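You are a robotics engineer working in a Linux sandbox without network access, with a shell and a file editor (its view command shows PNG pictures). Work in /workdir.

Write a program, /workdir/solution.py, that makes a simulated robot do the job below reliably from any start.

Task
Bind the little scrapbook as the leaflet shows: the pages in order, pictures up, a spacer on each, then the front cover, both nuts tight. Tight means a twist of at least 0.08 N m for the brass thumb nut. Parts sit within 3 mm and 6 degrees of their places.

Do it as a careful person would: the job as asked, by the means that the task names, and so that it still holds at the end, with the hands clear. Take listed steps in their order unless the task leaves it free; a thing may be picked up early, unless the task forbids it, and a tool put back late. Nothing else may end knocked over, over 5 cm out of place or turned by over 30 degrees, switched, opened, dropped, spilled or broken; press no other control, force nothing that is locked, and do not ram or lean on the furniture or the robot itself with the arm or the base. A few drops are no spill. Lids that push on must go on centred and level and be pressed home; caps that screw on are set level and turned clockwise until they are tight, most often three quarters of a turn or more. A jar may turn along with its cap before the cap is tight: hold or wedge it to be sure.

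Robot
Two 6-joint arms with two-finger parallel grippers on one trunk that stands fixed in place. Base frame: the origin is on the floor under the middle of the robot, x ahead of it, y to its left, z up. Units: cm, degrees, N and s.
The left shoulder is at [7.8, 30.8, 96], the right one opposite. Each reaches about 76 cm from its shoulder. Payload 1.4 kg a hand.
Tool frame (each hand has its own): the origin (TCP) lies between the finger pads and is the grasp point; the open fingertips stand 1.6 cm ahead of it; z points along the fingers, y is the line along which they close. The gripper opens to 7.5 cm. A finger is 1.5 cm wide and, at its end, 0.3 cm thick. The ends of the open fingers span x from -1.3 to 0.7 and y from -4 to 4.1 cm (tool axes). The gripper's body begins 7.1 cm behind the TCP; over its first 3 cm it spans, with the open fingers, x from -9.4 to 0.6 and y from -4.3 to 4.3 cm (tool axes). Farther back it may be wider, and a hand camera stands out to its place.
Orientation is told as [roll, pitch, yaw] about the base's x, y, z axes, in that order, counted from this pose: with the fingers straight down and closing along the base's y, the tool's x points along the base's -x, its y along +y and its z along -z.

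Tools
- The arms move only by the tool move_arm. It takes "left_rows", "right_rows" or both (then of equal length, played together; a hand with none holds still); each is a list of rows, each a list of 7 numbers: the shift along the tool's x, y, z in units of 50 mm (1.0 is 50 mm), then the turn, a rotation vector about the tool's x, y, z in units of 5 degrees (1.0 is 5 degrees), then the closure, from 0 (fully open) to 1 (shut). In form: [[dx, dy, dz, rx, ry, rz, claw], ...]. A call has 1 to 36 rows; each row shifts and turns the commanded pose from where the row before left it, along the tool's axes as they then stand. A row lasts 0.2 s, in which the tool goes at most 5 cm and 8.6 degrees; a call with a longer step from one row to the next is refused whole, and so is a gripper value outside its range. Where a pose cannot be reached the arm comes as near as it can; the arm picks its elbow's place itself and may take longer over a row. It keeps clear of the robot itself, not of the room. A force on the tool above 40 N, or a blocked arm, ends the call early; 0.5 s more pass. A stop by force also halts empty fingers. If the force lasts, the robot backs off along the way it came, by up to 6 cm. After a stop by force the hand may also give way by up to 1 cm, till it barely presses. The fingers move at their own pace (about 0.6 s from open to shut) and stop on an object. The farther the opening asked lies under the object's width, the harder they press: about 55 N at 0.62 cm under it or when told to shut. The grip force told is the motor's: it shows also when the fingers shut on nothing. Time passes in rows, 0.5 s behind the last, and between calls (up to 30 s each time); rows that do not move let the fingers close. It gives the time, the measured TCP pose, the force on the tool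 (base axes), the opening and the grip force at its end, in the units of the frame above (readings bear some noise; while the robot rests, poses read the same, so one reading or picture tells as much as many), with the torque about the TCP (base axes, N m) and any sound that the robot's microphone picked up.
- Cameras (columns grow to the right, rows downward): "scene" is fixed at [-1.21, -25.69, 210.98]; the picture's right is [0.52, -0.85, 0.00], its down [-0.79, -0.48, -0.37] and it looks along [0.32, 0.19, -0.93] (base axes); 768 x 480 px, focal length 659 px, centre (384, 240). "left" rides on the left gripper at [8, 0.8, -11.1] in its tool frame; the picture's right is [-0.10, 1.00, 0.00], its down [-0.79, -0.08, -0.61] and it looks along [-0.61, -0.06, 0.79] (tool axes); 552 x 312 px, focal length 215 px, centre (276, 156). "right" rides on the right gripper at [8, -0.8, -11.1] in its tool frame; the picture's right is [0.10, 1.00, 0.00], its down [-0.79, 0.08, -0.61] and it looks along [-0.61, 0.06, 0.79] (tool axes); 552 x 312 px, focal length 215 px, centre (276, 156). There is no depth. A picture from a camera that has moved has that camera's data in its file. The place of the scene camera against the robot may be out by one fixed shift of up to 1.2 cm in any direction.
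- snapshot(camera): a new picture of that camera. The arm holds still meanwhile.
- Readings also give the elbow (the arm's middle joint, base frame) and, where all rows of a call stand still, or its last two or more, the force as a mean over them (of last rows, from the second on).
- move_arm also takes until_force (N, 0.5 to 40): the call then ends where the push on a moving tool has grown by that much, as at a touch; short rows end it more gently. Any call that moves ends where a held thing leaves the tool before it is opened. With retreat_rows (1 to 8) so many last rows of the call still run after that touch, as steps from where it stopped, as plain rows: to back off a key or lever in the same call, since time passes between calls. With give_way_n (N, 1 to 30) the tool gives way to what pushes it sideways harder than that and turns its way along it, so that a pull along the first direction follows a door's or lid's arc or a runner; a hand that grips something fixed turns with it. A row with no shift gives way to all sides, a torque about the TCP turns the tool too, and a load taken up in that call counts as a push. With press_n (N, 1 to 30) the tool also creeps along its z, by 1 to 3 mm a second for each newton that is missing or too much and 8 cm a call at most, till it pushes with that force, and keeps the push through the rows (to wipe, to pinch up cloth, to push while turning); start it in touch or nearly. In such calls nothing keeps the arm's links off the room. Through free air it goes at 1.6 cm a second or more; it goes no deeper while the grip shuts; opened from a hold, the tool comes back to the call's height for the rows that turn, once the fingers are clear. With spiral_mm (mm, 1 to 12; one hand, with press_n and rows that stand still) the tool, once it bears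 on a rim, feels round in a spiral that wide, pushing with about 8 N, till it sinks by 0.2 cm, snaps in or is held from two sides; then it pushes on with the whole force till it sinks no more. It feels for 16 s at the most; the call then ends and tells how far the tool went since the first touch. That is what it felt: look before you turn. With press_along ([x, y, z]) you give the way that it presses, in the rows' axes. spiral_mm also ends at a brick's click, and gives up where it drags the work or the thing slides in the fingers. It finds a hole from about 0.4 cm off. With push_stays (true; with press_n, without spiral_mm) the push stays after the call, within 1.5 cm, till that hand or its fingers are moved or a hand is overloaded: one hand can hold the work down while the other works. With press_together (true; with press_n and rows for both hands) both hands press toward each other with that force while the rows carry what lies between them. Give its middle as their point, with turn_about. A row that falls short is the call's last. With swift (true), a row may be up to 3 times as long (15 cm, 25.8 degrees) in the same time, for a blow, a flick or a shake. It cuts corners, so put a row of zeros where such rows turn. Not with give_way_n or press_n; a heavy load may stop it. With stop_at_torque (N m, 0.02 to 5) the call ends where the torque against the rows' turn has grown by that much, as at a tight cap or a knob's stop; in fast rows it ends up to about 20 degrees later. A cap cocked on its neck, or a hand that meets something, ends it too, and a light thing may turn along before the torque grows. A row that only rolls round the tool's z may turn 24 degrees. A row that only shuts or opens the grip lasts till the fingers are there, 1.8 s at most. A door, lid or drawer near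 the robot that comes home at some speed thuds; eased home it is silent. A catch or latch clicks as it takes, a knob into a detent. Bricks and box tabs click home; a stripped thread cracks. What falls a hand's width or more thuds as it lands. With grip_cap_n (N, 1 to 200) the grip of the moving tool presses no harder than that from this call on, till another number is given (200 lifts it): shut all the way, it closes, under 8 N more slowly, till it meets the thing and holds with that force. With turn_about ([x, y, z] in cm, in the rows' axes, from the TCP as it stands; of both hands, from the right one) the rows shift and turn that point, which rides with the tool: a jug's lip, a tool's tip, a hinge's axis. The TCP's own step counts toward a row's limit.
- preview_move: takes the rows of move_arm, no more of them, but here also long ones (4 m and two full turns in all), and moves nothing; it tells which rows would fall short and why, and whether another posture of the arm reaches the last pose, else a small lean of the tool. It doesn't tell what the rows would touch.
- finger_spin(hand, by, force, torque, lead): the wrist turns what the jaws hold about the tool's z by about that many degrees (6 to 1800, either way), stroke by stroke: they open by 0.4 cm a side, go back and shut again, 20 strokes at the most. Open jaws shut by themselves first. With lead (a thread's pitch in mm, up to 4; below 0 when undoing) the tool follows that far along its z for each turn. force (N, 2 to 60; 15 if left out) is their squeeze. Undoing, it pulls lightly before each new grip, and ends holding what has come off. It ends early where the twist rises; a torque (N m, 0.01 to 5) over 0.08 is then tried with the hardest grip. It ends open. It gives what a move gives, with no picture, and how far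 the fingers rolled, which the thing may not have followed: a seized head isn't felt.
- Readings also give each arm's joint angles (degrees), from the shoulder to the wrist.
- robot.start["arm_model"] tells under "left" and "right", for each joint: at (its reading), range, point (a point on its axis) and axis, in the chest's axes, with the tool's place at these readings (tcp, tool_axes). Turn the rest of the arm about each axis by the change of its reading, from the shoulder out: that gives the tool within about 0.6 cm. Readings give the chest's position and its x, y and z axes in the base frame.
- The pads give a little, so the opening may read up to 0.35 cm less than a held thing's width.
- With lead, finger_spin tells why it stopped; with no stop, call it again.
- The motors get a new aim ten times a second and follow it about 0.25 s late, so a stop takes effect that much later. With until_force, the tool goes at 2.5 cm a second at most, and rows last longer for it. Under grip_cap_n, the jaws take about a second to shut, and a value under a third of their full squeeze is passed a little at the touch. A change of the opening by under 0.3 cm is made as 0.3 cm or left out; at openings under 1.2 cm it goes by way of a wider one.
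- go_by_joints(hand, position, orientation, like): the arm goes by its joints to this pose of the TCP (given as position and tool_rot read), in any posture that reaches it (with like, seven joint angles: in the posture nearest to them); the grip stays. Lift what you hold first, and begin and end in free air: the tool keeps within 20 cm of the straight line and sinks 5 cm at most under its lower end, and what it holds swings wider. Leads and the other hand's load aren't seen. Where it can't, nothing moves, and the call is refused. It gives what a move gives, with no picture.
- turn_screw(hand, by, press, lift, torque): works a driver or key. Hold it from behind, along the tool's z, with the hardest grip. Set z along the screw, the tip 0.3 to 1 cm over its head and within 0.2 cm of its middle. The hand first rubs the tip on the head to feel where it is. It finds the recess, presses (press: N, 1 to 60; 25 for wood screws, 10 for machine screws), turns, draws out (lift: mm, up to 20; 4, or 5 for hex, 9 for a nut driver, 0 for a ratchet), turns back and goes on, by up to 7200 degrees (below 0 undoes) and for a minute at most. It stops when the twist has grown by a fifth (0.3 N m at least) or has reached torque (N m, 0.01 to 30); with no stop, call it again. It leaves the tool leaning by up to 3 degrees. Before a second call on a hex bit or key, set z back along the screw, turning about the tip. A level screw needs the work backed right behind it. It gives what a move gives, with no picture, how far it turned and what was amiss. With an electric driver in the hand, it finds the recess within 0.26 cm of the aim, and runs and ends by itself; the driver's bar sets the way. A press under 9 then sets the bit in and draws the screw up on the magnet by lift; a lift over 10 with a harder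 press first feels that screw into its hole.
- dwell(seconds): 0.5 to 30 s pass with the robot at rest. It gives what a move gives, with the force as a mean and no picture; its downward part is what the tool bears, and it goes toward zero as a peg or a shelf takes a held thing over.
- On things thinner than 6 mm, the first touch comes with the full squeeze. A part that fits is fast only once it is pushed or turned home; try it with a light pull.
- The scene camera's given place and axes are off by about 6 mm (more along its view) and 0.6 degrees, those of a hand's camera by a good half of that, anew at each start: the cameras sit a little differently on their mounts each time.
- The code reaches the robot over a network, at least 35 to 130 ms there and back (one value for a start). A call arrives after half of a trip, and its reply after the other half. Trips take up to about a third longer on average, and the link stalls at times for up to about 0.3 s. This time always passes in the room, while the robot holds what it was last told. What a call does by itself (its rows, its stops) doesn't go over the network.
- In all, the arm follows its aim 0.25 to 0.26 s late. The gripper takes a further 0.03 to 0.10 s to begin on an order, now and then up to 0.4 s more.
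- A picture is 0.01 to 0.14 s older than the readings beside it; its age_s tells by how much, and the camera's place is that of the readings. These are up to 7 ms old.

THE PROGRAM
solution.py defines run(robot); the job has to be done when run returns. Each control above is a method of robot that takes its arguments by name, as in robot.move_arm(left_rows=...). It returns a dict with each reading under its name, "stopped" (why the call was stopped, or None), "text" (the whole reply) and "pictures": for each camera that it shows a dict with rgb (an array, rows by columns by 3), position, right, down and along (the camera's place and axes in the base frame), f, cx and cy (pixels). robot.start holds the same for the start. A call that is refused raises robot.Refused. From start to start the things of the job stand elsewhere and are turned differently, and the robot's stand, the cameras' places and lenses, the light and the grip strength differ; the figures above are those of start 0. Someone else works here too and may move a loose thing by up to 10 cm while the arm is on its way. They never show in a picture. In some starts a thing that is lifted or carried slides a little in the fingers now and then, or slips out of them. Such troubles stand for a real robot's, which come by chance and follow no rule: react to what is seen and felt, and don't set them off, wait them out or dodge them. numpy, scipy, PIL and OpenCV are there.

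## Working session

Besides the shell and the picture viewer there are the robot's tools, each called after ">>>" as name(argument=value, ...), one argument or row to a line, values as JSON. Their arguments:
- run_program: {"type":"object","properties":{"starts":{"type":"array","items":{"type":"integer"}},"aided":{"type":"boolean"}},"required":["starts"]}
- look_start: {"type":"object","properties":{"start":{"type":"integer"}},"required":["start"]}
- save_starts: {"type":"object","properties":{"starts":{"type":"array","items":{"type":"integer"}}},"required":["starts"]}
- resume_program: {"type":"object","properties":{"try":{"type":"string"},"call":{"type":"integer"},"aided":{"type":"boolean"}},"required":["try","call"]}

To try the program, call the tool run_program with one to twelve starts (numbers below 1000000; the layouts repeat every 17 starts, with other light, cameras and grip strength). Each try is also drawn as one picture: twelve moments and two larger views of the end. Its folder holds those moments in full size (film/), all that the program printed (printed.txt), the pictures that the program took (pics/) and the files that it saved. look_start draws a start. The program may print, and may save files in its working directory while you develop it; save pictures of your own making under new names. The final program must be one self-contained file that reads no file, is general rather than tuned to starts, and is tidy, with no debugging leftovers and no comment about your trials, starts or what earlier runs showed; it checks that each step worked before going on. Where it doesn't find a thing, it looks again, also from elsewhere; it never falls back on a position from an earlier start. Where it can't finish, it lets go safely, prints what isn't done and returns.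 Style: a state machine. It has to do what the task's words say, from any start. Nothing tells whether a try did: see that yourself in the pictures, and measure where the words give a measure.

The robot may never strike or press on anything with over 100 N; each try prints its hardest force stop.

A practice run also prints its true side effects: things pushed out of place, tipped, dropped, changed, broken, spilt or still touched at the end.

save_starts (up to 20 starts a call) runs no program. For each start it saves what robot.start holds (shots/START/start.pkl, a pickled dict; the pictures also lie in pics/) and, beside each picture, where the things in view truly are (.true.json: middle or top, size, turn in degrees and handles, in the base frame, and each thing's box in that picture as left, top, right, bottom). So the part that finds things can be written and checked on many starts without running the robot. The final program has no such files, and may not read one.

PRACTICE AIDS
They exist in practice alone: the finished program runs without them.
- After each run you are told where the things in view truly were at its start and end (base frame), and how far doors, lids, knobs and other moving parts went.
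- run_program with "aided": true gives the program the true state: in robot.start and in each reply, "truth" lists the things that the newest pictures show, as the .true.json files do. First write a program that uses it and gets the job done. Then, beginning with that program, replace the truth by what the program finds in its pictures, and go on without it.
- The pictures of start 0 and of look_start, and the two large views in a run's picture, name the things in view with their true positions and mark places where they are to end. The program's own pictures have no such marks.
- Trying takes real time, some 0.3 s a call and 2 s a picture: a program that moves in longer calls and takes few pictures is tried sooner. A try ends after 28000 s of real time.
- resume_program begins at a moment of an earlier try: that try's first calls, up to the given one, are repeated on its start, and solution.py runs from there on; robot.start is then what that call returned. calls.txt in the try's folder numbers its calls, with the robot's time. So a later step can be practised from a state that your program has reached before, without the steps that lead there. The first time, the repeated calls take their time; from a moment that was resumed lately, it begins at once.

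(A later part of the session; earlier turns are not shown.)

```bash
cd /workdir && cat src/h_job.py
```

```text
# ---------------------------------------------------------------- the job

ORDER = [name for colour in PAGES for name in (colour + ' page', 'spacer')]
ORDER += ['front cover', 'squaring', 'nut', 'nut', 'retightening', 'squaring']
TABLE_SPOTS = ((47, 6), (47, -12), (38, 15), (56, 0), (38, -25))
BOARD_SPOTS = ((-3, 18), (-3, -14), (-3, -33))
OUTER_SPOTS = ((-14, -8), (6, 2), (4, -24), (-14, -32), (2, -46), (-14, 20), (4, 30), (-14, -48))
SQUARING_SQUEEZE, FLAT_SQUEEZE, NUT_SQUEEZE, TIGHT_TWIST = 8, 14, 40, 0.15
MOST_SETBACKS, MOST_ATTEMPTS, MOST_STROKES = 14, 24, 90


def note(*words):
    pass


class Job:
    """The state machine: each state does one step, checks it and names the next state."""

    def __init__(self, robot):
        self.robot, self.scene = robot, Scene(robot)
        self.todo, self.setbacks, self.chance = list(ORDER), 0, np.random.default_rng(0)
        self.part = self.arm = self.grip = self.after_pick = self.last_place = self.course = self.sweep = None
        self.drift, self.turned, self.strokes, self.firm_strokes = np.zeros(3), 0, 0, 0
        self.state = self.start

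    def run(self):
        while self.state:
            note('STATE', self.state.__name__, self.part and self.part.name)
            try:
                self.state = self.state()
            except (Setback, self.robot.Refused) as setback:
                note('SETBACK', setback)
                self.setbacks += 1
                if self.setbacks == MOST_SETBACKS:
                    print(f'Giving up: {setback}.')
                self.state = self.recover if self.setbacks < MOST_SETBACKS + 3 else None
        print('Not done: ' + ', '.join(self.todo) if self.todo else 'The scrapbook is bound.')

    # ---- looking

    def look(self):
        """Looks with the working hand, and tells whether the part at hand is seen."""
        self.scene.look(self.arm, self.part)
        return self.part is None or self.scene.sees(self.part)

    def expect(self, where):
        if not self.look():
            raise Setback(f'the {self.part.name} is not seen {where}')

    def scan(self, spot, distance=32):
        """Looks at a spot for all that is not found yet; after setbacks, from other sides too."""
        scene = self.scene
        spot = spot + self.chance.uniform(-1, 1, 3) * (1, 1, 0) * min(self.setbacks // 2 * 2, 6)
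        arms = sorted(scene.arms, key=lambda arm: np.linalg.norm(spot - arm.shoulder), reverse=self.setbacks % 4 == 3)
        views = [(arm, tool) for arm in arms if (tool := plan_view(scene, arm, spot, distance)) is not None]
        if not views:
            return
        arm, tool = views[0]
        self.use(arm)
        arm.travel(tool, TRAVEL_HEIGHT, OPEN)
        view = scene.look(arm) if scene.board_known else scene.find_board(arm.photograph())
        if not scene.board_known:
            return
        if not arm.fingers_found:
            scene.find_fingers(arm, view)
        scene.review(view)
        if self.part and not self.part.known:
            searches = [scene.search_posts] + [scene.search] * (not self.part.shape.round) + [scene.search_fallen]
            any(search(view, self.part) for search in searches)
        for part in scene.parts:
            if not part.known:
                scene.search(view, part)
        note('scan', arm.fingers_found, [part.name for part in scene.parts if not part.known])

    @property
    def post(self):
        """The foot of the post for the nut at hand: the one that it sits on, or else the farther free one."""
        if self.part.frame.parent is self.scene.book:
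            return HOLES[int(self.part.frame.local[0, 3] > 0)]
        return HOLES[int(not any(nut.bound and nut.frame.local[0, 3] > 0 for nut in self.scene.nuts))]

    def hole_offsets(self):
        """Where the holes of the part at hand are, each told from the foot of its post."""
        place = self.scene.in_book(self.part)
        if self.part.shape.round:
            return place[None, :3, 3] - self.post
        return np.array(sorted(apply(place, HOLES), key=lambda hole: hole[0])) - HOLES

    def off_middle(self):
        return self.hole_offsets().mean(0) * (1, 1, 0)

    def holes(self, aside=0):
        """How far the holes miss their posts sideways, and the heights of the lower and the upper one."""
        offsets = self.hole_offsets() + aside
        note('holes', offsets.mean(0), offsets[:, 2].max() - offsets[:, 2].min(), self.scene.matches.get(self.part), self.arm.reply[self.arm.name + '_contact_force'][2])
        return np.hypot(*offsets[:, :2].T).max(), offsets[:, 2].min(), offsets[:, 2].max()

    def seated(self):
        miss, _, high = self.holes()
        return miss < 0.3 and high < self.scene.stack_top + 0.22 and tilt(self.scene.in_book(self.part)) < 4

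    def on_posts(self):
        miss, _, high = self.holes()
        return miss < 0.3 and high < POST_TOP - 0.2

    def threaded(self):
        """Whether the nut at hand is where its thread catches."""
        miss, low, _ = self.holes()
        return miss < 0.22 and low < POST_TOP + 0.08

    # ---- moving

    def park(self, arm):
        side = np.sign(arm.shoulder[1])
        arm.travel(pose(hand_turn(0, 10), (30, 37 * side, 94)), TRAVEL_HEIGHT + 3)

    def use(self, arm):
        if self.arm not in (None, arm):
            self.park(self.arm)
        self.arm = arm

    def take(self, grip):
        if grip is None:
            raise Setback(f'no hand can reach for the {self.todo[0]}')
        self.use(grip.arm)
        self.grip = grip

    def lift(self, height=2.6):
        self.arm.shift(height * Z)

    def come_over(self, tool, height, opening=None):
        self.arm.travel(self.arm.within_reach(raised(tool, height)), TRAVEL_HEIGHT, opening)
        self.arm.confirm_aim()

    def come_down(self, frame, hold, hover, tolerance):
        """Lines the hand up over a pose that is told against a frame, then lowers it there."""
        arm = self.arm
        for _ in range(5):
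            arm.approach(raised(frame.pose @ hold, hover))
            self.expect('under the hand')
            miss = change_between(arm.pose, raised(frame.pose @ hold, hover))[:3]
            note('hover', miss, self.scene.matches.get(self.part))
            if np.linalg.norm(miss) < tolerance:
                break
        for _ in range(3):
            self.lift(change_between(arm.pose, frame.pose @ hold)[2])
            self.expect('at the hand')
            miss = change_between(arm.pose, frame.pose @ hold)[:3]
            note('down', miss, self.scene.matches.get(self.part))
            if miss[2] > -0.15:
                break
        if np.linalg.norm(miss) > 0.5:
            raise Setback('the hand does not come down where it should')

    def tool_for(self, height):
        """The tool's pose that has the held part on its course over the posts, at a height."""
        return self.scene.book.pose @ pose(at=height * Z - self.drift) @ self.course @ inv(self.part.frame.local)

    def plan_course(self):
        scene, hold, obstacles = self.scene, inv(self.part.frame.local), Obstacles(self.scene, self.part)
        if self.part.shape.round:
            ahead = pose(turn(Z, -heading(hold @ pose(FINGERS_DOWN))))
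            self.sweep = plan_sweep(scene, obstacles, self.arm, self.post, ahead @ hold, 3)
            cost, self.course = sweep_cost(self.sweep, 0), pose(turn(Z, self.sweep[0]), self.post) @ ahead
        else:
            cost, self.course = plan_threading(scene, obstacles, self.arm, self.part, hold, 0)
        note('course', cost, self.course, self.sweep)
        if cost == np.inf:
            self.after_pick = self.set_down
            raise Setback(f'the posts are out of reach with this grip on the {self.part.name}')

    def align(self, clearance):
        """Brings the held part to a clearance over the posts. Gives its holes' miss sideways and their true clearance."""
        self.arm.approach(self.tool_for(POST_TOP + clearance))
        self.expect('in the hand')
        miss, low, _ = self.holes(self.drift)
        return miss, low - POST_TOP

    def push_down(self, depth, aside=np.zeros(3)):
        note('push', depth, aside)
        self.arm.shift(self.scene.book.pose[:3, :3] @ aside - depth * Z)
        self.part.loosen(0.02, 2)
        self.look()

    def learn_drift(self, before):
        """A push that has missed tells how the hand strays sideways on its way down."""
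        self.drift = np.clip(0.4 * self.drift + 0.6 * (self.off_middle() - before), -0.12, 0.12)

    def gauge_nut(self):
        """Pictures tell badly how far the nut is from the camera; the height at which it meets the post tells it."""
        low, ray = self.holes()[1], self.part.middle - self.arm.camera.pose[:3, 3]
        if not THREAD_START - 0.18 < low < POST_TOP + 0.08:
            correction = self.arm.pose[:3, :3].T @ ray * np.clip(POST_TOP - 0.08 - low, -0.4, 0.4) / ray[2]
            self.part.frame.anchor = pose(at=correction) @ self.part.frame.anchor

    def twist(self, degrees):
        """Turns the hand clockwise about the post, pressing lightly. Tells whether the twist rose."""
        arm, axis, start = self.arm, pose(at=apply(self.scene.book.pose, self.post)), self.arm.pose
        angles = np.linspace(0, degrees, int(abs(degrees) / 7.5) + 2)[1:]
        firm = False
        try:
            arm.glide([raised(axis @ pose(turn(Z, -angle)) @ inv(axis) @ start, -0.7) for angle in angles],
                      grip=NUT_SQUEEZE, stop_at_torque=TIGHT_TWIST)
        except Stopped:
            firm = 'torque' in (arm.reply['stopped'] or '')
            if not firm:
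                raise
        if abs(arm.width - 2 * NUT_RADIUS) > 0.3:
            raise Setback('the fingers do not hold the nut')
        self.turned = (heading(start @ inv(arm.pose)) - degrees / 2 + 180) % 360 - 180 + degrees / 2
        note('twist', self.turned, arm.width, firm, arm.reply[arm.name + '_wrist_torque'][2])
        return firm

    def grip_for(self, side, height=0.0):
        """The tool's pose round the nut on its post."""
        return self.scene.book.pose @ pose(turn(Z, side), self.post + (self.part.frame.local[2, 3] + height) * Z) @ self.grip.hold

    def done(self):
        self.todo.pop(0)
        self.part, self.last_place, self.setbacks = None, None, 0
        self.strokes = self.firm_strokes = 0
        return self.choose

    # ---- states: finding and taking a part

    def start(self):
        for arm in self.scene.arms:
            arm.confirm_aim()
            self.park(arm)
        return self.survey

    def survey(self):
        for spot in TABLE_SPOTS:
            if not self.scene.board_known:
                self.scan(np.array([*spot, BOOK_HEIGHT]))
        if not self.scene.board_known:
            raise Setback('the book is not found')
        for spot in BOARD_SPOTS:
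            self.scan(apply(self.scene.board.pose, (*spot, 0)))
        return self.choose

    def choose(self):
        scene = self.scene
        if not self.todo:
            return self.finish
        if self.todo[0] == 'squaring':
            return self.square
        if self.part is None and self.todo[0] == 'retightening':
            self.part, self.firm_strokes = max(scene.nuts, key=lambda nut: nut.frame.local[0, 3]), 1
        elif self.part is None:
            self.part = min((part for part in scene.parts if part.name == self.todo[0] and not part.bound),
                            key=lambda part: (not part.known, not part.level_known, np.linalg.norm(part.frame.local[:2, 3])))
        part = self.part
        if not part.known:
            return self.find
        self.last_place = part.middle
        if part.frame.parent is scene.book and (part.shape.round or self.seated()):
            return self.reach_nut if part.shape.round else self.check_seat
        grip = plan_nut_grip(scene, part, self.post) if part.shape.round else plan_flat_grip(scene, part)
        self.after_pick = self.carry if grip else self.set_down
        grip = grip or plan_relay_grip(scene, part)
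        if grip is None:
            part.forget()
        self.take(grip)
        note('grip', self.arm.name, self.after_pick.__name__, self.grip.hold, self.grip.width, self.grip.opening)
        return self.pick

    def find(self):
        """Looks where the part at hand was last, and then farther and farther round."""
        board, book = self.scene.board.pose, apply(self.scene.book.pose, -3 * Y)
        spots = [book] + [apply(board, (*spot, 0)) for spot in BOARD_SPOTS + OUTER_SPOTS]
        last = book if self.last_place is None else np.r_[self.last_place[:2], BOOK_HEIGHT]
        for index, spot in enumerate([last] + sorted(spots, key=lambda spot: np.linalg.norm(spot - last))):
            self.scan(spot, 32 if index else 26)
            if self.part is None or self.part.known:
                return self.inspect
        raise Setback(f'the {self.part.name} is not found')

    def inspect(self):
        """Looks from two more sides at a part that is not plainly lying flat, to tell its height."""
        for aside in (-6 * Y, 6 * Y):
            if self.part and self.part.frame.parent is self.scene.board and not self.part.level_known:
                self.scan(self.part.middle + aside, 24)
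        return self.choose

    def pick(self):
        scene, arm, part, grip = self.scene, self.arm, self.part, self.grip
        self.come_over(part.pose @ grip.hold, 4, grip.opening)
        view = scene.look(arm, part)
        if not scene.confirm(view, part):
            raise Setback(f'the {part.name} does not lie as it seemed to')
        self.come_down(part.frame, grip.hold, 1.3, 0.16 if part.shape.round else 0.22)
        arm.grip(NUT_SQUEEZE if part.shape.round else FLAT_SQUEEZE)
        closing = np.abs(part.frame.parent.pose[:3, :3].T @ arm.pose[:3, 1])
        part.frame.loosen(0.15 * closing + (0.02, 0.02, 0), 0 if part.shape.round else (0.5, 0.5, 2))
        self.look()
        note('shut', arm.width, arm.reply[arm.name + '_finger_force'], part.frame.local, scene.matches.get(part))
        if abs(arm.width - grip.width) > 0.4:
            part.forget()
            raise Setback(f'the fingers did not close on the {part.name}')
        part.frame.hand_to(arm)
        part.level_known = False
        if not part.shape.round and self.on_posts():
            return self.lower
        self.lift()
        self.expect('in the hand')
        note('lifted', arm.width, inv(part.frame.local) @ inv(grip.hold), scene.matches.get(part))
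        return self.after_pick

    def set_down(self):
        """Lays the held part on a free place, to take it anew. A nut is turned toward upright on the way."""
        scene, arm, part = self.scene, self.arm, self.part
        grip = self.grip._replace(hold=inv(part.frame.local))
        cost, tool = plan_set_down(scene, Obstacles(scene, part), part, grip)
        if tool is None:
            raise Setback(f'there is no place for the {part.name}')
        hold = inv(scene.board.pose) @ tool
        note('set down', cost, hold @ inv(grip.hold))
        self.come_over(tool, 2)
        for _ in range(2):
            arm.approach(raised(scene.board.pose @ hold, 0.6))
            self.look()
        self.lift(change_between(arm.pose, scene.board.pose @ hold)[2])
        arm.release(min(grip.width + 1.4, OPEN))
        self.last_place = part.middle
        part.forget()
        self.lift()
        self.setbacks += 1
        return self.find if self.setbacks < MOST_SETBACKS else self.finish

    def carry(self):
        self.drift = np.zeros(3)
        self.plan_course()
        self.come_over(self.tool_for(POST_TOP), 2)
        if self.part.shape.round:
            self.part.shape = CROWN
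        self.expect('in the hand')
        self.plan_course()
        return self.set_nut if self.part.shape.round else self.thread

    # ---- states: flat parts

    def thread(self):
        for attempt in range(MOST_ATTEMPTS):
            miss, clearance = self.align(0.35)
            if miss > 0.08 + 0.005 * min(attempt, 10) or not 0.03 < clearance < 0.6:
                continue
            before = self.off_middle()
            self.push_down(clearance + 0.9)
            miss, low, high = self.holes()
            if miss < 0.2 and high > POST_TOP - 0.35 and (low < POST_TOP - 0.15 or low > POST_TOP + 0.1):
                self.push_down(0.6)
            if self.on_posts():
                return self.lower
            self.learn_drift(before)
        raise Setback(f'the {self.part.name} does not go on the posts')

    def lower(self):
        """Lets the part go just over the stack. Off the middle it hangs on the posts' shoulders, and is slid in."""
        scene, part = self.scene, self.part
        goal = scene.stack_top + (0.2 if self.setbacks else 0.6)
        if self.holes()[1] > goal + 0.25:
            self.push_down(self.holes()[1] - goal, -self.off_middle())
        for _ in range(3):
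            if not max(goal + 0.25, POST_SHOULDER - 0.15) < self.holes()[1] < POST_SHOULDER + 0.2:
                break
            self.push_down(0.1, -2 * self.off_middle())
        half = 180 * round(heading(scene.in_book(part)) / 180)
        self.arm.release(OPEN)
        part.frame.put(scene.book, pose(turn(Z, half), scene.stack_top * Z), spread((0.05, 0.05, 0.08), 1))
        self.lift()
        return self.check_seat

    def check_seat(self):
        scene, part = self.scene, self.part
        self.last_place = part.middle
        scene.shake_book()
        if not self.look() or not self.seated():
            part.forget()
            raise Setback(f'the {part.name} does not lie on the stack')
        place = part.frame.local
        note('released', place, scene.matches.get(part))
        part.frame.put(scene.book, pose(turn(Z, heading(place)), (*place[:2, 3], scene.stack_top)), spread(0.03, (0.3, 0.3, 0.6)))
        part.bound = True
        return self.done()

    def square(self):
        """The holes leave the pages some play: a light pinch on both covers lines them all up."""
        scene = self.scene
        self.take(plan_squaring(scene))
        self.come_over(scene.book.pose @ self.grip.hold, 4, OPEN)
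        self.look()
        self.come_down(scene.book, self.grip.hold, 2.6, 0.25)
        for _ in range(3):
            self.arm.grip(SQUARING_SQUEEZE)
            width = self.arm.width
            note('pinch', width)
            self.arm.release(OPEN)
            if width < self.grip.width + 0.3:
                break
            self.lift(0.3)
        self.lift(4)
        for part in scene.stack:
            part.frame.put(scene.book, pose(turn(Z, 180 * round(heading(part.frame.local) / 180)), part.frame.local[2, 3] * Z),
                           spread((0.04, 0.04, 0.03), (0.3, 0.3, 0.6)))
        scene.shake_book()
        self.look()
        note('squared', scene.book.local, scene.stack[-1].frame.local, scene.matches.get(scene.stack[-1]))
        if abs(width - self.grip.width) > 0.3 or not scene.sees(scene.stack[-1]):
            raise Setback('the stack is not squared')
        return self.done()

    # ---- states: nuts

    def set_nut(self):
        """The thread catches as soon as the nut meets the post; lifting it after that would lift the book."""
        for attempt in range(MOST_ATTEMPTS):
            miss, clearance = self.align(0.6)
            if not self.threaded() and (miss > 0.06 + 0.005 * min(attempt, 10) or clearance > 0.8):
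                continue
            before = self.off_middle()
            self.push_down(POST_TOP + clearance - THREAD_START + 0.6)
            if self.holes()[1] > POST_TOP + 0.08:
                self.push_down(0.6)
            if self.holes()[0] > 0.22:
                self.learn_drift(before)
            self.gauge_nut()
            if self.threaded():
                return self.start_thread
        raise Setback('the nut does not come over its post')

    def start_thread(self):
        nut, post = self.part, self.post
        self.twist(self.sweep[0] - self.sweep[1])
        self.scene.shake_book()
        self.look()
        if self.holes()[0] > 0.35:
            self.twist(-self.turned)
            raise Setback('the nut has not caught its thread')
        self.arm.release(NUT_OPENING)
        nut.frame.put(self.scene.book, pose(at=post + THREAD_START * Z), spread((0.02, 0.02, 0.05), (1, 1, 0)))
        self.lift()
        return self.reach_nut

    def reach_nut(self):
        scene, nut = self.scene, self.part
        nut.bound, self.last_place = True, nut.middle
        scene.shake_book()
        grip, self.sweep = plan_strokes(scene, nut, self.post)
        self.take(grip)
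        note('strokes', self.arm.name, self.sweep, tilt(grip.hold @ pose(FINGERS_DOWN)), nut.frame.local)
        self.come_over(self.grip_for(self.sweep[0] - 30), 2, NUT_OPENING)
        if not self.look():
            nut.forget()
            raise Setback('the nut is not on its post')
        self.arm.approach(self.grip_for(self.sweep[0] - 30, 1.2))
        return self.regrip

    def regrip(self):
        arm, first = self.arm, self.sweep[0]
        for attempt in range(8):
            now = heading(inv(self.scene.book.pose) @ arm.pose @ inv(self.grip.hold))
            back = [first - 10, first - 20] * int(now > first - 20)
            sides = np.r_[back, np.linspace(min(now, first - 20), first, int(max(first - now, 20) / 7.5) + 2)[1:]]
            arm.glide([self.grip_for(side, 0.3 * min(1, (first - side) / 25)) for side in sides])
            self.look()
            miss = change_between(self.grip_for(first), arm.pose)[:3]
            note('back', miss, self.part.frame.local[:3, 3], self.scene.matches.get(self.part))
            if np.hypot(*miss[:2]) < min(0.18 + 0.07 * attempt, 0.4) and abs(miss[2]) < min(0.22 + 0.03 * attempt, 0.32):
                return self.stroke
        raise Setback('the fingers do not come round the nut')

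    def stroke(self):
        arm, nut = self.arm, self.part
        firm = self.twist(self.sweep[0] - self.sweep[1])
        arm.release(NUT_OPENING)
        arm.confirm_aim(after_rows=120)
        self.strokes += 1
        self.firm_strokes = 0 if not firm else 1 if self.turned > 30 else self.firm_strokes + 1
        nut.frame.anchor = raised(nut.frame.anchor, -THREAD_PITCH * self.turned / 360)
        nut.frame.loosen((0, 0, 0.01), 0)
        self.scene.shake_book()
        if self.firm_strokes >= 2:
            return self.check_tight
        if self.strokes > MOST_STROKES:
            raise Setback('the nut does not come tight')
        return self.regrip

    def check_tight(self):
        self.lift()
        self.part.frame.loosen((0, 0, 0.1), 0)
        self.expect('on its post')
        note('tight', self.strokes)
        if self.holes()[1] > self.scene.stack_top + 0.25:
            raise Setback('the nut is firm but not down on the cover')
        return self.done()

    # ---- states: ending and recovering

    def finish(self):
        if self.arm:
            self.park(self.arm)

    def recover(self):
        """Gets the hand into free air. A part that it still holds is tried again or set down; one that is gone is sought."""
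        arm, part, giving_up = self.arm, self.part, self.setbacks >= MOST_SETBACKS
        if arm is None:
            return None if giving_up else self.start
        arm.play([arm.aim])
        if (part and part.held and arm.opening == 0 and abs(arm.width - self.grip.width) < 0.4
                and not (part.shape.round and self.threaded()) and self.setbacks <= MOST_SETBACKS):
            arm.rise(TRAVEL_HEIGHT)
            return self.after_pick if self.setbacks % 3 and not giving_up and self.look() else self.set_down
        if part and part.held:
            self.last_place = part.middle
            part.forget()
        arm.play([arm.joints + arm.droop], [arm.opening or min(arm.width + 1.4, OPEN)])
        arm.rise(TRAVEL_HEIGHT)
        return self.finish if giving_up else self.find if self.scene.board_known else self.survey


def run(robot):
    Job(robot).run()
```

```bash
cd /workdir && cat src/a_geom.py src/b_belief.py src/c_models.py
```

```text
"""Binds the little scrapbook: four pages with a spacer on each, the front cover, two thumb nuts.

The hand cameras find everything. Models of the things are fitted to the edges in each picture,
and one Kalman filter holds the poses of the things together with the errors of the arms' readings.
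A state machine picks, threads and screws, and checks each step in a picture before it goes on.
Units are cm and degrees; the turns inside pose changes are radians.
"""
import collections
import functools
import itertools

import cv2
import numpy as np
from scipy.linalg import block_diag
from scipy.ndimage import gaussian_filter1d
from scipy.spatial import ConvexHull
from scipy.spatial.transform import Rotation

# ---------------------------------------------------------------- geometry

X, Y, Z = np.eye(3)
FINGERS_DOWN = np.diag([-1.0, 1.0, -1.0])


def rotation(vector):
    return cv2.Rodrigues(np.asarray(vector, float))[0]


def turn(axis, degrees):
    return rotation(np.radians(degrees) * np.asarray(axis, float))


def pose(rot=np.eye(3), at=(0, 0, 0)):
    matrix = np.eye(4)
    matrix[:3, :3], matrix[:3, 3] = rot, at
    return matrix


def inv(matrix):
    return pose(matrix[:3, :3].T, -matrix[:3, :3].T @ matrix[:3, 3])


def apply(matrix, points):
    return np.asarray(points, float) @ matrix[:3, :3].T + matrix[:3, 3]


def raised(matrix, height):
    return pose(at=height * Z) @ matrix


def nudge(matrix, change):
    """The pose shifted by change[:3] and turned by change[3:] about its own origin."""
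    return pose(rotation(change[3:]) @ matrix[:3, :3], matrix[:3, 3] + change[:3])


def change_between(start, end):
    """The change that nudges start into end."""
    return np.r_[end[:3, 3] - start[:3, 3], Rotation.from_matrix(end[:3, :3] @ start[:3, :3].T).as_rotvec()]


def carried_to(lever):
    """Turns a change told at one point into the same motion told at the point + lever."""
    matrix = np.eye(6)
    matrix[:3, 3:] = np.cross(np.eye(3), lever).T
    return matrix


def heading(matrix):
    return np.degrees(np.arctan2(matrix[1, 0], matrix[0, 0]))


def tilt(matrix):
    return np.degrees(np.arccos(np.clip(matrix[2, 2], -1, 1)))


def unit(vectors):
    return vectors / np.maximum(np.linalg.norm(vectors, axis=-1, keepdims=True), 1e-9)


def spread(shift, degrees):
    """Six standard deviations of a pose, from one or three each for its place and its turn."""
    return np.r_[np.broadcast_to(shift, 3), np.radians(np.broadcast_to(degrees, 3))]


# ---------------------------------------------------------------- belief

class Belief:
    """Mean and covariance of all that is estimated, in blocks of six numbers."""

    def __init__(self):
        self.mean, self.cov = np.zeros(0), np.zeros((0, 0))

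    @property
    def state(self):
        return self.mean.copy(), self.cov.copy()

    @state.setter
    def state(self, state):
        self.mean, self.cov = (array.copy() for array in state)

    def add(self, deviations):
        self.mean = np.r_[self.mean, np.zeros(6)]
        self.cov = block_diag(self.cov, np.diag(np.square(deviations)))
        return slice(len(self.mean) - 6, len(self.mean))

    def loosen(self, slot, deviations, axes=np.eye(3)):
        motions = np.kron(np.eye(2), axes) * deviations
        self.cov[slot, slot] += motions @ motions.T

    def fade(self, slot, keep, deviations):
        """Keeps a share of what is known of a block and lets the rest go back to the given spread."""
        self.mean[slot] *= keep
        self.cov[slot] *= keep
        self.cov[:, slot] *= keep
        self.loosen(slot, np.sqrt(1 - keep ** 2) * deviations)

    def tell(self, index, value, deviation):
        """Takes in a measurement of one number."""
        gain = self.cov[index] / (self.cov[index, index] + deviation ** 2)
        self.mean = self.mean + gain * (value - self.mean[index])
        self.cov = self.cov - np.outer(gain, self.cov[index])


class Frame:
    """An uncertain pose, told against a parent frame or, without one, against the robot's base."""

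    def __init__(self, belief, parent=None, anchor=np.eye(4), deviations=np.zeros(6)):
        self.belief, self.parent, self.anchor = belief, parent, anchor
        self.slot = belief.add(deviations)

    @property
    def local(self):
        return nudge(self.anchor, self.belief.mean[self.slot])

    @property
    def pose(self):
        return self.parent.pose @ self.local if self.parent else self.local

    def motion(self, point):
        """How the frame moves, told at a point in base axes, as the belief's numbers change."""
        rows = self.parent.motion(point) if self.parent else np.zeros((6, len(self.belief.mean)))
        axes = self.parent.pose[:3, :3] if self.parent else np.eye(3)
        rows[:, self.slot] += carried_to(point - self.pose[:3, 3]) @ np.kron(np.eye(2), axes)
        return rows

    def put(self, parent, local, deviations):
        """Forgets where the frame was and sets it anew."""
        self.parent, self.anchor = parent, local
        self.belief.fade(self.slot, 0, deviations)

    def hand_to(self, parent):
        """Keeps the frame where it is, but lets it ride with another parent from now on."""
        here = self.pose
        mix = np.eye(len(self.belief.mean))
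        mix[self.slot] = np.kron(np.eye(2), parent.pose[:3, :3].T) @ (
            self.motion(here[:3, 3]) - parent.motion(here[:3, 3]))
        self.belief.cov = mix @ self.belief.cov @ mix.T
        self.parent, self.anchor = parent, inv(parent.pose) @ here
        self.belief.mean[self.slot] = 0

    def loosen(self, shift, degrees, axes=np.eye(3)):
        self.belief.loosen(self.slot, spread(shift, degrees), axes)


# ---------------------------------------------------------------- models
# A flat part has its origin under the middle between its holes, and y points to its hole end.

UNKNOWN = (np.nan,) * 3
COLOURS = dict(board=(68, 85, 71), table=(130, 110, 88), wood=(155, 127, 87), cradle=(123, 98, 68),
               cover=(110, 66, 42), white=(180, 174, 167), gold=(200, 168, 100), brass=(85, 60, 20),
               blue=(95, 122, 150), yellow=(190, 163, 78), green=(116, 145, 106), pink=(175, 120, 128),
               spacer=(108, 102, 98), finger=(36, 36, 33))
HOLES = np.array([[-1.8, 0, 0], [1.8, 0, 0]])
HOLE_RADIUS, POST_RADIUS, POST_TOP, POST_SHOULDER, BACK_TOP = 0.3, 0.24, 3.5, 2.5, 0.4
NUT_RADIUS, NUT_HEIGHT, THREAD_START, THREAD_PITCH = 0.81, 1.0, 3.37, 0.08
BOARD = (-17.5, 12.5, -42.7, 33.3)
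REST_LEVEL, BOARD_LEVEL, TABLE_LEVEL = LEVELS = 0.0, -1.0, -1.9
BOOK_HEIGHT = 75.4
FAIR_MATCH, GOOD_MATCH, SURE_MATCH = 0.35, 0.62, 0.75
LONG_RESTS = [*itertools.product((-7.5, 1.71), (14.96, 29.46)), (1.71, -16.58)]
SHORT_RESTS = [(-8.0, -18.2 - 5.5 * row) for row in range(4)]


class Solid:
    """A convex solid, perhaps with upright holes and with rectangles printed on its level faces."""

    def __init__(self, corners, colour, holes=(), prints=(), shade=0.8):
        self.corners = np.array(corners, float)
        faces = np.unique(ConvexHull(self.corners).equations.round(7), axis=0)
        self.normals, self.offsets = faces[:, :3], -faces[:, 3]
        self.colour, self.holes, self.prints, self.shade = np.array(colour, float), holes, prints, shade

    def span(self, origin, rays):
        """Where the rays enter and leave, and by which face they enter."""
        rate = rays @ self.normals.T
        rate[rate == 0] = 1e-12
        reach = (self.offsets - self.normals @ origin) / rate
        entries = np.where(rate < 0, reach, -np.inf)
        return entries.max(1), np.where(rate > 0, reach, np.inf).min(1), entries.argmax(1)

    def cast(self, origin, rays):
        """Which rays hit, at what depth, and the colour there."""
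        near, far, face = self.span(origin, rays)
        hit = np.flatnonzero((near < far) & (near > 0))
        entry, leave = (origin + depth[hit, None] * rays[hit] for depth in (near, far))
        level, stopped = np.abs(self.normals[face[hit], 2]) > 0.9, np.ones(len(hit), bool)
        colour = np.tile(self.colour, (len(hit), 1))
        for (x0, x1, y0, y1), ink in self.prints:
            colour[level & (entry[:, 0] > x0) & (entry[:, 0] < x1) & (entry[:, 1] > y0) & (entry[:, 1] < y1)] = ink
        for middle in self.holes:
            enters, leaves = (np.hypot(*(points - middle)[:, :2].T) < HOLE_RADIUS for points in (entry, leave))
            stopped &= ~(enters & leaves)
            level &= ~enters
        colour[~level] *= self.shade
        return hit[stopped], near[hit][stopped], colour[stopped]


def block(x0, x1, y0, y1, z0, z1, colour, **more):
    return Solid(list(itertools.product((x0, x1), (y0, y1), (z0, z1))), colour, **more)


def rod(middle, radius, z0, z1, colour, **more):
    return Solid(np.vstack([ring(middle + z * Z, radius * 1.005, 24)[:, :3] for z in (z0, z1)]), colour, **more)


def line(start, end, count):
    """Edge points along a line, each with its direction."""
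    start, end = np.array(start, float), np.array(end, float)
    return np.c_[start + (np.arange(count)[:, None] + 0.5) / count * (end - start),
                 np.tile(unit(end - start), (count, 1))]


def outline(x0, x1, y0, y1, z, gap=0.55):
    corners = np.array([(x0, y0, z), (x1, y0, z), (x1, y1, z), (x0, y1, z), (x0, y0, z)])
    return np.vstack([line(a, b, int(np.ceil(np.linalg.norm(b - a) / gap))) for a, b in zip(corners, corners[1:])])


def ring(middle, radius, count):
    angle = np.linspace(0, 2 * np.pi, count, endpoint=False)
    out = np.c_[np.cos(angle), np.sin(angle), 0 * angle]
    return np.c_[middle + radius * out, np.cross(Z, out)]


def inset(rectangle, by):
    return tuple(np.add(rectangle, (by, -by, by, -by)))


class Shape:
    """Solids, the edges worth measuring on them, and upright rods whose flanks count as edges too.

    It counts as seen where more than least_match of its edges match; tips are the ways it may lie after a fall;
    size_doubt is the share by which it may look larger or smaller than it is.
    """

    def __init__(self, colour, solids, edges=(), rods=(), thickness=0.0, shiny=False,
                 least_match=GOOD_MATCH, tips=(), size_doubt=0.0):
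        self.colour, self.solids, self.rods = np.array(colour, float), solids, rods
        self.fixed_edges, self.thickness, self.shiny = np.vstack([np.zeros((0, 6)), *edges]), thickness, shiny
        self.least_match, self.tips, self.size_doubt = least_match, [np.eye(3), *tips], size_doubt
        corners = np.vstack([solid.corners for solid in solids])
        self.low, self.high = corners.min(0), corners.max(0)
        self.middle, self.round, self.long = (self.low + self.high) / 2, self.high[0] < 1, self.low[1] < -5
        self.bounds = block(*np.c_[self.low - 0.01, self.high + 0.01].ravel(), UNKNOWN)

    def edges(self, eye):
        edges = [self.fixed_edges]
        for middle, radius, z0, z1, count in self.rods:
            toward = (eye - middle) * (1, 1, 0)
            near = min(radius / np.linalg.norm(toward), 1)
            for side in (-1, 1):
                foot = middle + radius * (near * unit(toward) + side * np.sqrt(1 - near ** 2) * np.cross(Z, unit(toward)))
                edges.append(line(foot + z0 * Z, foot + z1 * Z, count))
        return np.vstack(edges)

    def turned(self, rot):
        """The pose that turns the shape about its middle."""
        return pose(rot, self.middle - rot @ self.middle)


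def hole_rims(z):
    return [ring(middle + z * Z, HOLE_RADIUS, 10) for middle in HOLES]


def both_ways(axis, *angles):
    return [turn(axis, way * angle) for angle in angles for way in (-1, 1)]


def page_shape(colour):
    strip, leaf, frame = (-2.8, 2.8, -1.2, 0.9), (-2.8, 2.8, -10.3, -1.2), (-2.22, 2.22, -9.38, -2.14)
    return Shape(colour, [block(*strip, 0, 0.2, colour, holes=HOLES),
                          block(*leaf, 0, 0.5, colour, prints=[(frame, COLOURS['white']), (inset(frame, 0.2), UNKNOWN)])],
                 [outline(*strip, 0.2, 0.45), outline(*strip, 0, 0.45), outline(*leaf, 0.5), outline(*frame, 0.5), *hole_rims(0.2)],
                 thickness=0.2, tips=both_ways(X, 15, 30) + both_ways(Y, 18, 36))


def spacer_shape():
    strip = (-2.8, 2.8, -0.85, 0.85)
    return Shape(COLOURS['spacer'], [block(*strip, 0, 0.3, COLOURS['spacer'], holes=HOLES)],
                 [outline(*strip, 0.3, 0.35), outline(*strip, 0, 0.35), *hole_rims(0.3)],
                 thickness=0.3, tips=both_ways(X, 30, 60, 88) + both_ways(Y, 15, 30))


def front_shape():
    brown, cover, frame = COLOURS['cover'], (-2.9, 2.9, -10.5, 1.0), (-1.645, 1.645, -9.14, -2.65)
    prints = [(frame, COLOURS['gold']), (inset(frame, 0.1), brown), ((-2.9, 2.9, -1.14, -1.08), np.multiply(brown, 0.5))]
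    return Shape(brown, [block(*cover, 0, 0.4, brown, holes=HOLES, prints=prints)],
                 [outline(*cover, 0.4), outline(*cover, 0), outline(*frame, 0.4), line((-2.9, -1.08, 0.4), (2.9, -1.08, 0.4), 10),
                  *hole_rims(0.4)], thickness=0.4, tips=both_ways(X, 15, 30) + both_ways(Y, 18, 36))


def nut_shape():
    centre = np.zeros(3)
    return Shape(COLOURS['brass'], [rod(centre, NUT_RADIUS, 0.05, NUT_HEIGHT, COLOURS['brass'], shade=0.6)],
                 [ring(0.05 * Z, NUT_RADIUS, 24), ring(NUT_HEIGHT * Z, NUT_RADIUS, 24)],
                 rods=[(centre, NUT_RADIUS, 0.15, NUT_HEIGHT - 0.1, 4)], thickness=NUT_HEIGHT, least_match=0.5, size_doubt=0.05,
                 tips=[turn(turn(Z, way) @ X, 40) for way in range(0, 360, 60)]
                 + [turn(turn(Z, way) @ X, 90) for way in range(0, 180, 15)])


def crown_shape():
    """A nut over the book: its flank mirrors the cover, so that only the rim of its top can be relied on."""
    return Shape(COLOURS['brass'], [rod(np.zeros(3), NUT_RADIUS, 0.05, NUT_HEIGHT, COLOURS['brass'], shade=np.nan)],
                 [ring(NUT_HEIGHT * Z, NUT_RADIUS, 32)], thickness=NUT_HEIGHT, least_match=FAIR_MATCH, size_doubt=0.3)


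def back_shape():
    cover, sheet = (-2.9, 2.9, -10.5, 1.0), (-2.627, 2.627, -10.238, -1.09)
    return Shape(COLOURS['white'], [block(*cover, 0, BACK_TOP, COLOURS['cover'], prints=[(sheet, COLOURS['white'])])],
                 [outline(*cover, BACK_TOP), outline(*sheet, BACK_TOP)], least_match=FAIR_MATCH)


def cradle_shape():
    cradle = (-3.4, 3.4, -11.0, 1.5)
    solids, edges = [block(*cradle, BOARD_LEVEL, 0, COLOURS['cradle'])], [outline(*cradle, 0)]
    for x, y, (wide, long) in itertools.product(cradle[:2], cradle[2:], ((2.14, 0.435), (0.435, 2.14))):
        stop = (*sorted((x, x - np.sign(x) * wide)), *sorted((y, y - np.sign(y) * long)))
        solids.append(block(*stop, 0, 0.3, COLOURS['wood']))
        edges.append(outline(*stop, 0.3))
    return Shape(COLOURS['cradle'], solids, edges, least_match=FAIR_MATCH)


def posts_shape():
    top = POST_TOP - 0.08
    return Shape(COLOURS['brass'], [rod(foot, POST_RADIUS, BACK_TOP, top, COLOURS['brass'], shade=1) for foot in HOLES],
                 [ring(foot + top * Z, POST_RADIUS, 8) for foot in HOLES],
                 rods=[(foot, POST_RADIUS, BACK_TOP + 0.2, top - 0.1, 10) for foot in HOLES], shiny=True, least_match=FAIR_MATCH)


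def board_shape():
    """The work board that carries the cradle, and the table round it."""
    return Shape(COLOURS['board'],
                 [block(*BOARD, TABLE_LEVEL, BOARD_LEVEL, COLOURS['wood'], prints=[(BOARD, COLOURS['board'])]),
                  block(*inset(BOARD, -20), TABLE_LEVEL - 1, TABLE_LEVEL, COLOURS['table'])],
                 [outline(*BOARD, BOARD_LEVEL, 1.5)], least_match=FAIR_MATCH)


def rests_shape():
    """The pairs of wooden blocks on which the flat parts are laid out."""
    tops = [(x - 1.91, x + 1.91, y + by - 0.41, y + by + 0.41) for x, y in LONG_RESTS for by in (-1.825, -8.235)]
    tops += [(x + by - 0.31, x + by + 0.31, y - 0.51, y + 0.51) for x, y in SHORT_RESTS for by in (-0.9, 0.9)]
    return Shape(COLOURS['wood'], [block(*top, BOARD_LEVEL, REST_LEVEL, COLOURS['wood'], shade=0.4) for top in tops],
                 [outline(*top, REST_LEVEL, 1.1) for top in tops])


def finger_shape(side):
    """One finger, with its pad in the plane y = 0 of the tool's axes."""
    tip = np.array([(0.7, 0, 1.25), (0.25, 0, 1.68), (-0.5, 0, 1.68), (-4.4, 0, -2.4), (0.7, 0, -2.4),
                    (0.7, 0.14, 1.25), (0.7, 0.95, -2.4), (-4.4, 0.95, -2.4)]) * (1, side, 1)
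    root = np.array([(0.9, -0.1, -1.6), (-3.9, -0.1, -1.6), (0.9, 1.0, -1.6), (-3.9, 1.0, -1.6),
                     (1.2, -0.1, -7), (-9.4, -0.1, -7), (1.2, 2.8, -7), (-9.4, 2.8, -7)]) * (1, side, 1)
    return Shape(COLOURS['finger'], [Solid(tip, COLOURS['finger'], shade=1), Solid(root, UNKNOWN)],
                 [line(tip[a], tip[b], count) for a, b, count in ((0, 1, 3), (1, 2, 3), (2, 3, 24), (5, 6, 20))])


def palm_shape():
    return Shape(UNKNOWN, [block(-10, 1.2, -7, 7, -10, -5.2, UNKNOWN), block(-9, 1.2, -4.5, 4.5, -22, -10, UNKNOWN)])


NUT, CROWN = nut_shape(), crown_shape()


class Body:
    """A shape that rides with a frame."""

    def __init__(self, name, shape, frame, offset=np.eye(4)):
        self.name, self.shape, self.frame, self.offset = name, shape, frame, offset

    @property
    def pose(self):
        return self.frame.pose @ self.offset

    @property
    def middle(self):
        return apply(self.pose, self.shape.middle)

    def gap(self, point):
        """About how far a point lies outside the body."""
        local = apply(inv(self.pose), point)
        return min((solid.normals @ local - solid.offsets).max() for solid in self.shape.solids)
```

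```bash
cd /workdir && cat src/e_arm.py
```

```text
# ---------------------------------------------------------------- arms
# Joints here: swing, shoulder, elbow, wrist pitch, wrist side, roll.

SHOULDERS = dict(left=np.array([6.0, 30.0, 96.0]), right=np.array([6.0, -30.0, 96.0]))
SHOULDER_OUT, UPPER_ARM, FOREARM, STRAIGHT_ELBOW, WRIST_LINK = 2.0, 26.4, 25.224, 13.76, 7.4
WRIST_TO_TCP = np.array([4.4, 0, 16.6])
JOINT_LOW, JOINT_HIGH = np.array([-110, -40, 18, -87.5, -85, -117.5]), np.array([110, 110, 150, 87.5, 85, 117.5])
FRICTION = np.array([0.25, 1.0, 0.7, 0.9, 0.5, 0.5])
LEAST_STROKE = np.array([1.2, 2.8, 2.5, 2.5, 1.8, 1.8])
SLACK = spread(0.22, 0.35)
ROW_UNITS = spread(5, 5)
OPEN = 7.5


def tool_at(shoulder, joints):
    swing, upper, elbow, wrist, side, roll = joints
    pitch = 180 - upper - elbow - wrist
    links, angles = [UPPER_ARM, FOREARM, WRIST_LINK], np.radians([upper, upper + elbow - STRAIGHT_ELBOW, 180 - pitch])
    plane = turn(Z, swing)
    rot = plane @ turn(Y, -pitch) @ turn(X, side) @ turn(Z, roll) @ FINGERS_DOWN
    return pose(rot, shoulder + plane @ (SHOULDER_OUT + links @ np.sin(angles), 0, links @ np.cos(angles))
                + rot @ WRIST_TO_TCP)


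def joints_at(shoulder, tool):
    """The joint angles for a pose of the tool. Beyond reach, the elbow's angle falls below straight."""
    wrist = tool[:3, 3] - tool[:3, :3] @ WRIST_TO_TCP - shoulder
    swing = np.degrees(np.arctan2(wrist[1], wrist[0]))
    rot = turn(Z, -swing) @ tool[:3, :3] @ FINGERS_DOWN
    pitch, side, roll = np.arctan2(-rot[0, 2], rot[2, 2]), np.arcsin(-rot[1, 2]), np.arctan2(rot[1, 0], rot[1, 1])
    out = np.hypot(*wrist[:2]) - SHOULDER_OUT - WRIST_LINK * np.sin(pitch)
    up = wrist[2] + WRIST_LINK * np.cos(pitch)
    cosine = (out ** 2 + up ** 2 - UPPER_ARM ** 2 - FOREARM ** 2) / (2 * UPPER_ARM * FOREARM)
    bend = np.arccos(max(cosine, -1)) if cosine < 1 else 1 - cosine
    upper = np.arctan2(out, up) - np.arctan2(FOREARM * np.sin(bend), UPPER_ARM + FOREARM * np.cos(bend))
    upper, bend, pitch, side, roll = np.degrees([upper, bend, pitch, side, roll])
    elbow = bend + STRAIGHT_ELBOW
    return np.array([swing, upper, elbow, 180 - pitch - upper - elbow, side, roll])


def joint_room(joints):
    """The degrees that the joints have to spare. For the stretched arm, each cm to spare counts as four."""
    return min((joints - JOINT_LOW).min(), (JOINT_HIGH - joints).min(), 26 * np.radians(joints[2] - STRAIGHT_ELBOW) ** 2)


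class Setback(Exception):
    """A step did not work."""


class Stopped(Setback):
    """A move ended early."""


class Arm:
    """One arm. As a frame it is where the tool truly is: the readings plus their estimated errors."""

    def __init__(self, robot, belief, name):
        self.robot, self.belief, self.name, self.shoulder = robot, belief, name, SHOULDERS[name]
        self.offsets, self.slack = belief.add([1.0, 1.5, 2.0, 3.0, 3.0, 3.0]), belief.add(SLACK)
        self.joints = self.aim = self.goal = self.command = self.rows_unconfirmed = self.reply = self.held_width = None
        self.droop, self.practice, self.opening, self.fingers_found = np.zeros(6), 0, OPEN, False
        self.take_reply(robot.start)
        self.lose_aim()
        mount = inv(tool_at(self.shoulder, self.joints)) @ told_pose(robot.start['pictures'][name])
        self.camera = Frame(belief, self, mount, spread(0.2, 0.35))
        self.fingers = [Body('finger', finger_shape(side), self) for side in (-1, 1)]
        self.palm = Body('palm', palm_shape(), self)

    @property
    def pose(self):
        return self.pose_for(self.joints)

    def pose_for(self, joints):
        return nudge(tool_at(self.shoulder, joints + self.belief.mean[self.offsets]), self.belief.mean[self.slack])

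    def joints_for(self, tool):
        return joints_at(self.shoulder, nudge(tool, -self.belief.mean[self.slack])) - self.belief.mean[self.offsets]

    def room(self, tool):
        """How many degrees the joints have to spare at a pose; below zero it is out of reach."""
        return min(joint_room(self.joints_for(tool)), joint_room(joints_at(self.shoulder, tool)))

    def motion(self, point):
        here, rows = self.pose, np.zeros((6, len(self.belief.mean)))
        rows[:, self.slack] = np.eye(6)
        for index, step in enumerate(np.eye(6) * 0.01):
            change = (self.pose_for(self.joints + step) - here) / 0.01
            spin = change[:3, :3] @ here[:3, :3].T
            rows[:, self.offsets.start + index] = *change[:3, 3], spin[2, 1], spin[0, 2], spin[1, 0]
        return carried_to(point - here[:3, 3]) @ rows

    @property
    def width(self):
        return self.reply[self.name + '_width']

    def covers(self):
        """The bodies of the hand, as they stand now."""
        for side, finger in zip((-1, 1), self.fingers):
            finger.offset = pose(at=side * self.width / 2 * Y)
        return [*self.fingers, self.palm]

    def take_reading(self, tool):
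        if self.joints is not None:
            change = change_between(tool_at(self.shoulder, self.joints), tool)
            moved = np.linalg.norm(change * (1, 1, 1, 20, 20, 20))
            self.belief.fade(self.slack, np.exp(-moved / 40 - min(moved, 0.3) / 4), SLACK)
        self.joints = joints_at(self.shoulder, tool)

    def take_reply(self, reply):
        self.reply = reply
        rot = Rotation.from_euler('xyz', reply[self.name + '_tool_rot'], degrees=True).as_matrix()
        self.take_reading(pose(rot @ FINGERS_DOWN, reply[self.name + '_position']))

    def photograph(self):
        picture = self.robot.snapshot(camera=self.name)['pictures'][self.name]
        self.take_reading(told_pose(picture) @ inv(self.camera.anchor))
        if self.goal is not None:
            self.learn_droop()
        return View(picture, self.camera)

    def learn_droop(self):
        """Corrects later aims by how far the joints have stayed off their goal; the more tries at a place, the less."""
        self.practice += 1
        self.droop = np.clip(self.droop + max(0.3, 0.7 / self.practice) * (self.goal - self.joints), -2, 2)
        self.goal = None

    def lose_aim(self):
        """At the start and after a stop, the arm's aim is only known to lie near where it stands."""
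        self.aim, self.command, self.rows_unconfirmed = self.joints, tool_at(self.shoulder, self.joints), np.inf

    def confirm_aim(self, after_rows=0):
        """Gives the aim as an absolute pose, since rows add up with small errors. For free air only."""
        if self.rows_unconfirmed <= after_rows:
            return
        angles = Rotation.from_matrix(self.command[:3, :3] @ FINGERS_DOWN).as_euler('xyz', degrees=True)
        try:
            self.take_reply(self.robot.go_by_joints(
                hand=self.name, position=self.command[:3, 3].tolist(), orientation=angles.tolist(),
                like=list(self.reply[self.name + '_joint angles'])))
        except self.robot.Refused:
            return
        self.rows_unconfirmed = 0
        self.check_hold()

    def play(self, aims, openings=None, **options):
        """Moves through joint aims, a row for each, or more rows where a step is too long for one."""
        rows, self.goal = [], None
        for aim, self.opening in zip(np.clip(aims, JOINT_LOW, JOINT_HIGH), openings or [self.opening] * len(aims)):
            change = change_between(self.command, tool_at(self.shoulder, aim))
            count = int(max(np.linalg.norm(change[:3]) / 4, np.degrees(np.linalg.norm(change[3:])) / 8.2)) + 1
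            for share in np.arange(1, count + 1) / count:
                tool = tool_at(self.shoulder, self.aim + share * (aim - self.aim))
                row = np.round(change_between(np.eye(4), inv(self.command) @ tool) / ROW_UNITS, 3) * (aim != self.aim).any()
                self.command = self.command @ nudge(np.eye(4), row * ROW_UNITS)
                rows.append([*row.tolist(), float(1 - self.opening / OPEN)])
            self.aim = aim
        self.rows_unconfirmed += len(rows)
        for first in range(0, len(rows), 36):
            self.take_reply(self.robot.move_arm(**{self.name + '_rows': rows[first:first + 36]}, **options))
            stopped = self.reply['stopped'] or 'out of reach' in self.reply['text'] and 'out of reach'
            if stopped:
                self.lose_aim()
            self.check_hold()
            if stopped:
                raise Stopped(f'the {self.name} arm stopped: {stopped}')

    def check_hold(self):
        """Opens at once when a held thing is gone, lest the fingers shut on something else."""
        if self.opening > 0:
            self.held_width = None
        elif self.held_width is None:
            self.held_width = self.width
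        elif self.width < self.held_width - 0.4 or self.reply[self.name + '_finger_force'] < 1.5:
            self.play([self.aim], [min(self.held_width + 1.4, OPEN)])
            raise Setback(f'the {self.name} hand has lost its hold')

    def grip(self, force):
        self.play([self.aim], [0], grip_cap_n=force)

    def release(self, opening):
        """Stops pressing on what the hand holds, then opens."""
        self.play([self.joints + self.droop] * 2, [self.opening, opening])

    def within_reach(self, tool):
        """The pose, drawn toward the shoulder as far as the elbow needs it."""
        inward = unit((self.shoulder - tool[:3, 3]) * (1, 1, 0))
        while min(self.joints_for(tool)[2], joints_at(self.shoulder, tool)[2]) < JOINT_LOW[2] + 4:
            tool = pose(at=0.2 * inward) @ tool
        return tool

    def route(self, start, end, step):
        """Joint angles along a straight way of the TCP."""
        first, last = self.joints_for(start), self.joints_for(end)
        change = change_between(start, end)
        count = int(max(np.linalg.norm(change[:3]) / step, np.abs(last - first)[5] / 7)) + 1
        return [self.joints_for(self.within_reach(pose(self.pose_for(first + share * (last - first))[:3, :3],
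                                                       start[:3, 3] + share * change[:3])))
                for share in np.arange(1, count + 1) / count]

    def travel(self, tool, height, opening=None):
        """Goes to a pose, with the TCP no lower than height between the way up and the way down."""
        here = self.pose
        up, over = (self.within_reach(raised(end, max(0, height - end[2, 3]))) for end in (here, tool))
        route = self.route(here, up, 1.5) + self.route(up, over, 3.0) + self.route(over, tool, 1.5)
        self.practice = 0
        self.play([joints + self.droop for joints in route], opening and [opening] * len(route))

    def rise(self, height):
        """Goes straight up to a height, if it is lower."""
        self.travel(self.within_reach(raised(self.pose, max(0, height - self.pose[2, 3]))), 0)
        self.confirm_aim()

    def approach(self, tool):
        """Backs off and comes down on a pose, always in the same way, so that the joints' friction repeats."""
        if self.room(tool) < -1:
            raise Setback(f'a pose is beyond the {self.name} arm')
        goal = self.joints_for(tool)
        stroke = goal - self.joints_for(self.within_reach(raised(tool, 2.0)))
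        way = np.where(stroke < -0.05, -1, 1)
        stroke = way * np.maximum(np.abs(stroke), LEAST_STROKE)
        aim = goal + self.droop + way * FRICTION
        self.play([aim - share * stroke for share in (0.5, 1, *np.linspace(1, 0, 9) ** 2)])
        self.goal = goal

    def glide(self, tools, grip=None, **options):
        """Follows a smooth way, each joint aimed ahead by its friction. With grip, the fingers shut first."""
        goals = np.array([self.joints] + [self.joints_for(tool) for tool in tools])
        aims = list(goals[1:] + self.droop + np.clip(np.diff(goals, axis=0) / 0.15, -1, 1) * FRICTION)
        if grip:
            self.play([self.aim] + aims, [0] * len(goals), grip_cap_n=grip, **options)
        else:
            self.play(aims, **options)
            self.goal = goals[-1]

    def shift(self, by):
        """Adds a small shift, told in base axes, to the present aim."""
        here = self.pose
        start = self.joints_for(here)
        self.play([self.aim + self.joints_for(pose(at=share * by) @ here) - start for share in (0.25, 0.5, 0.75, 1)])
```

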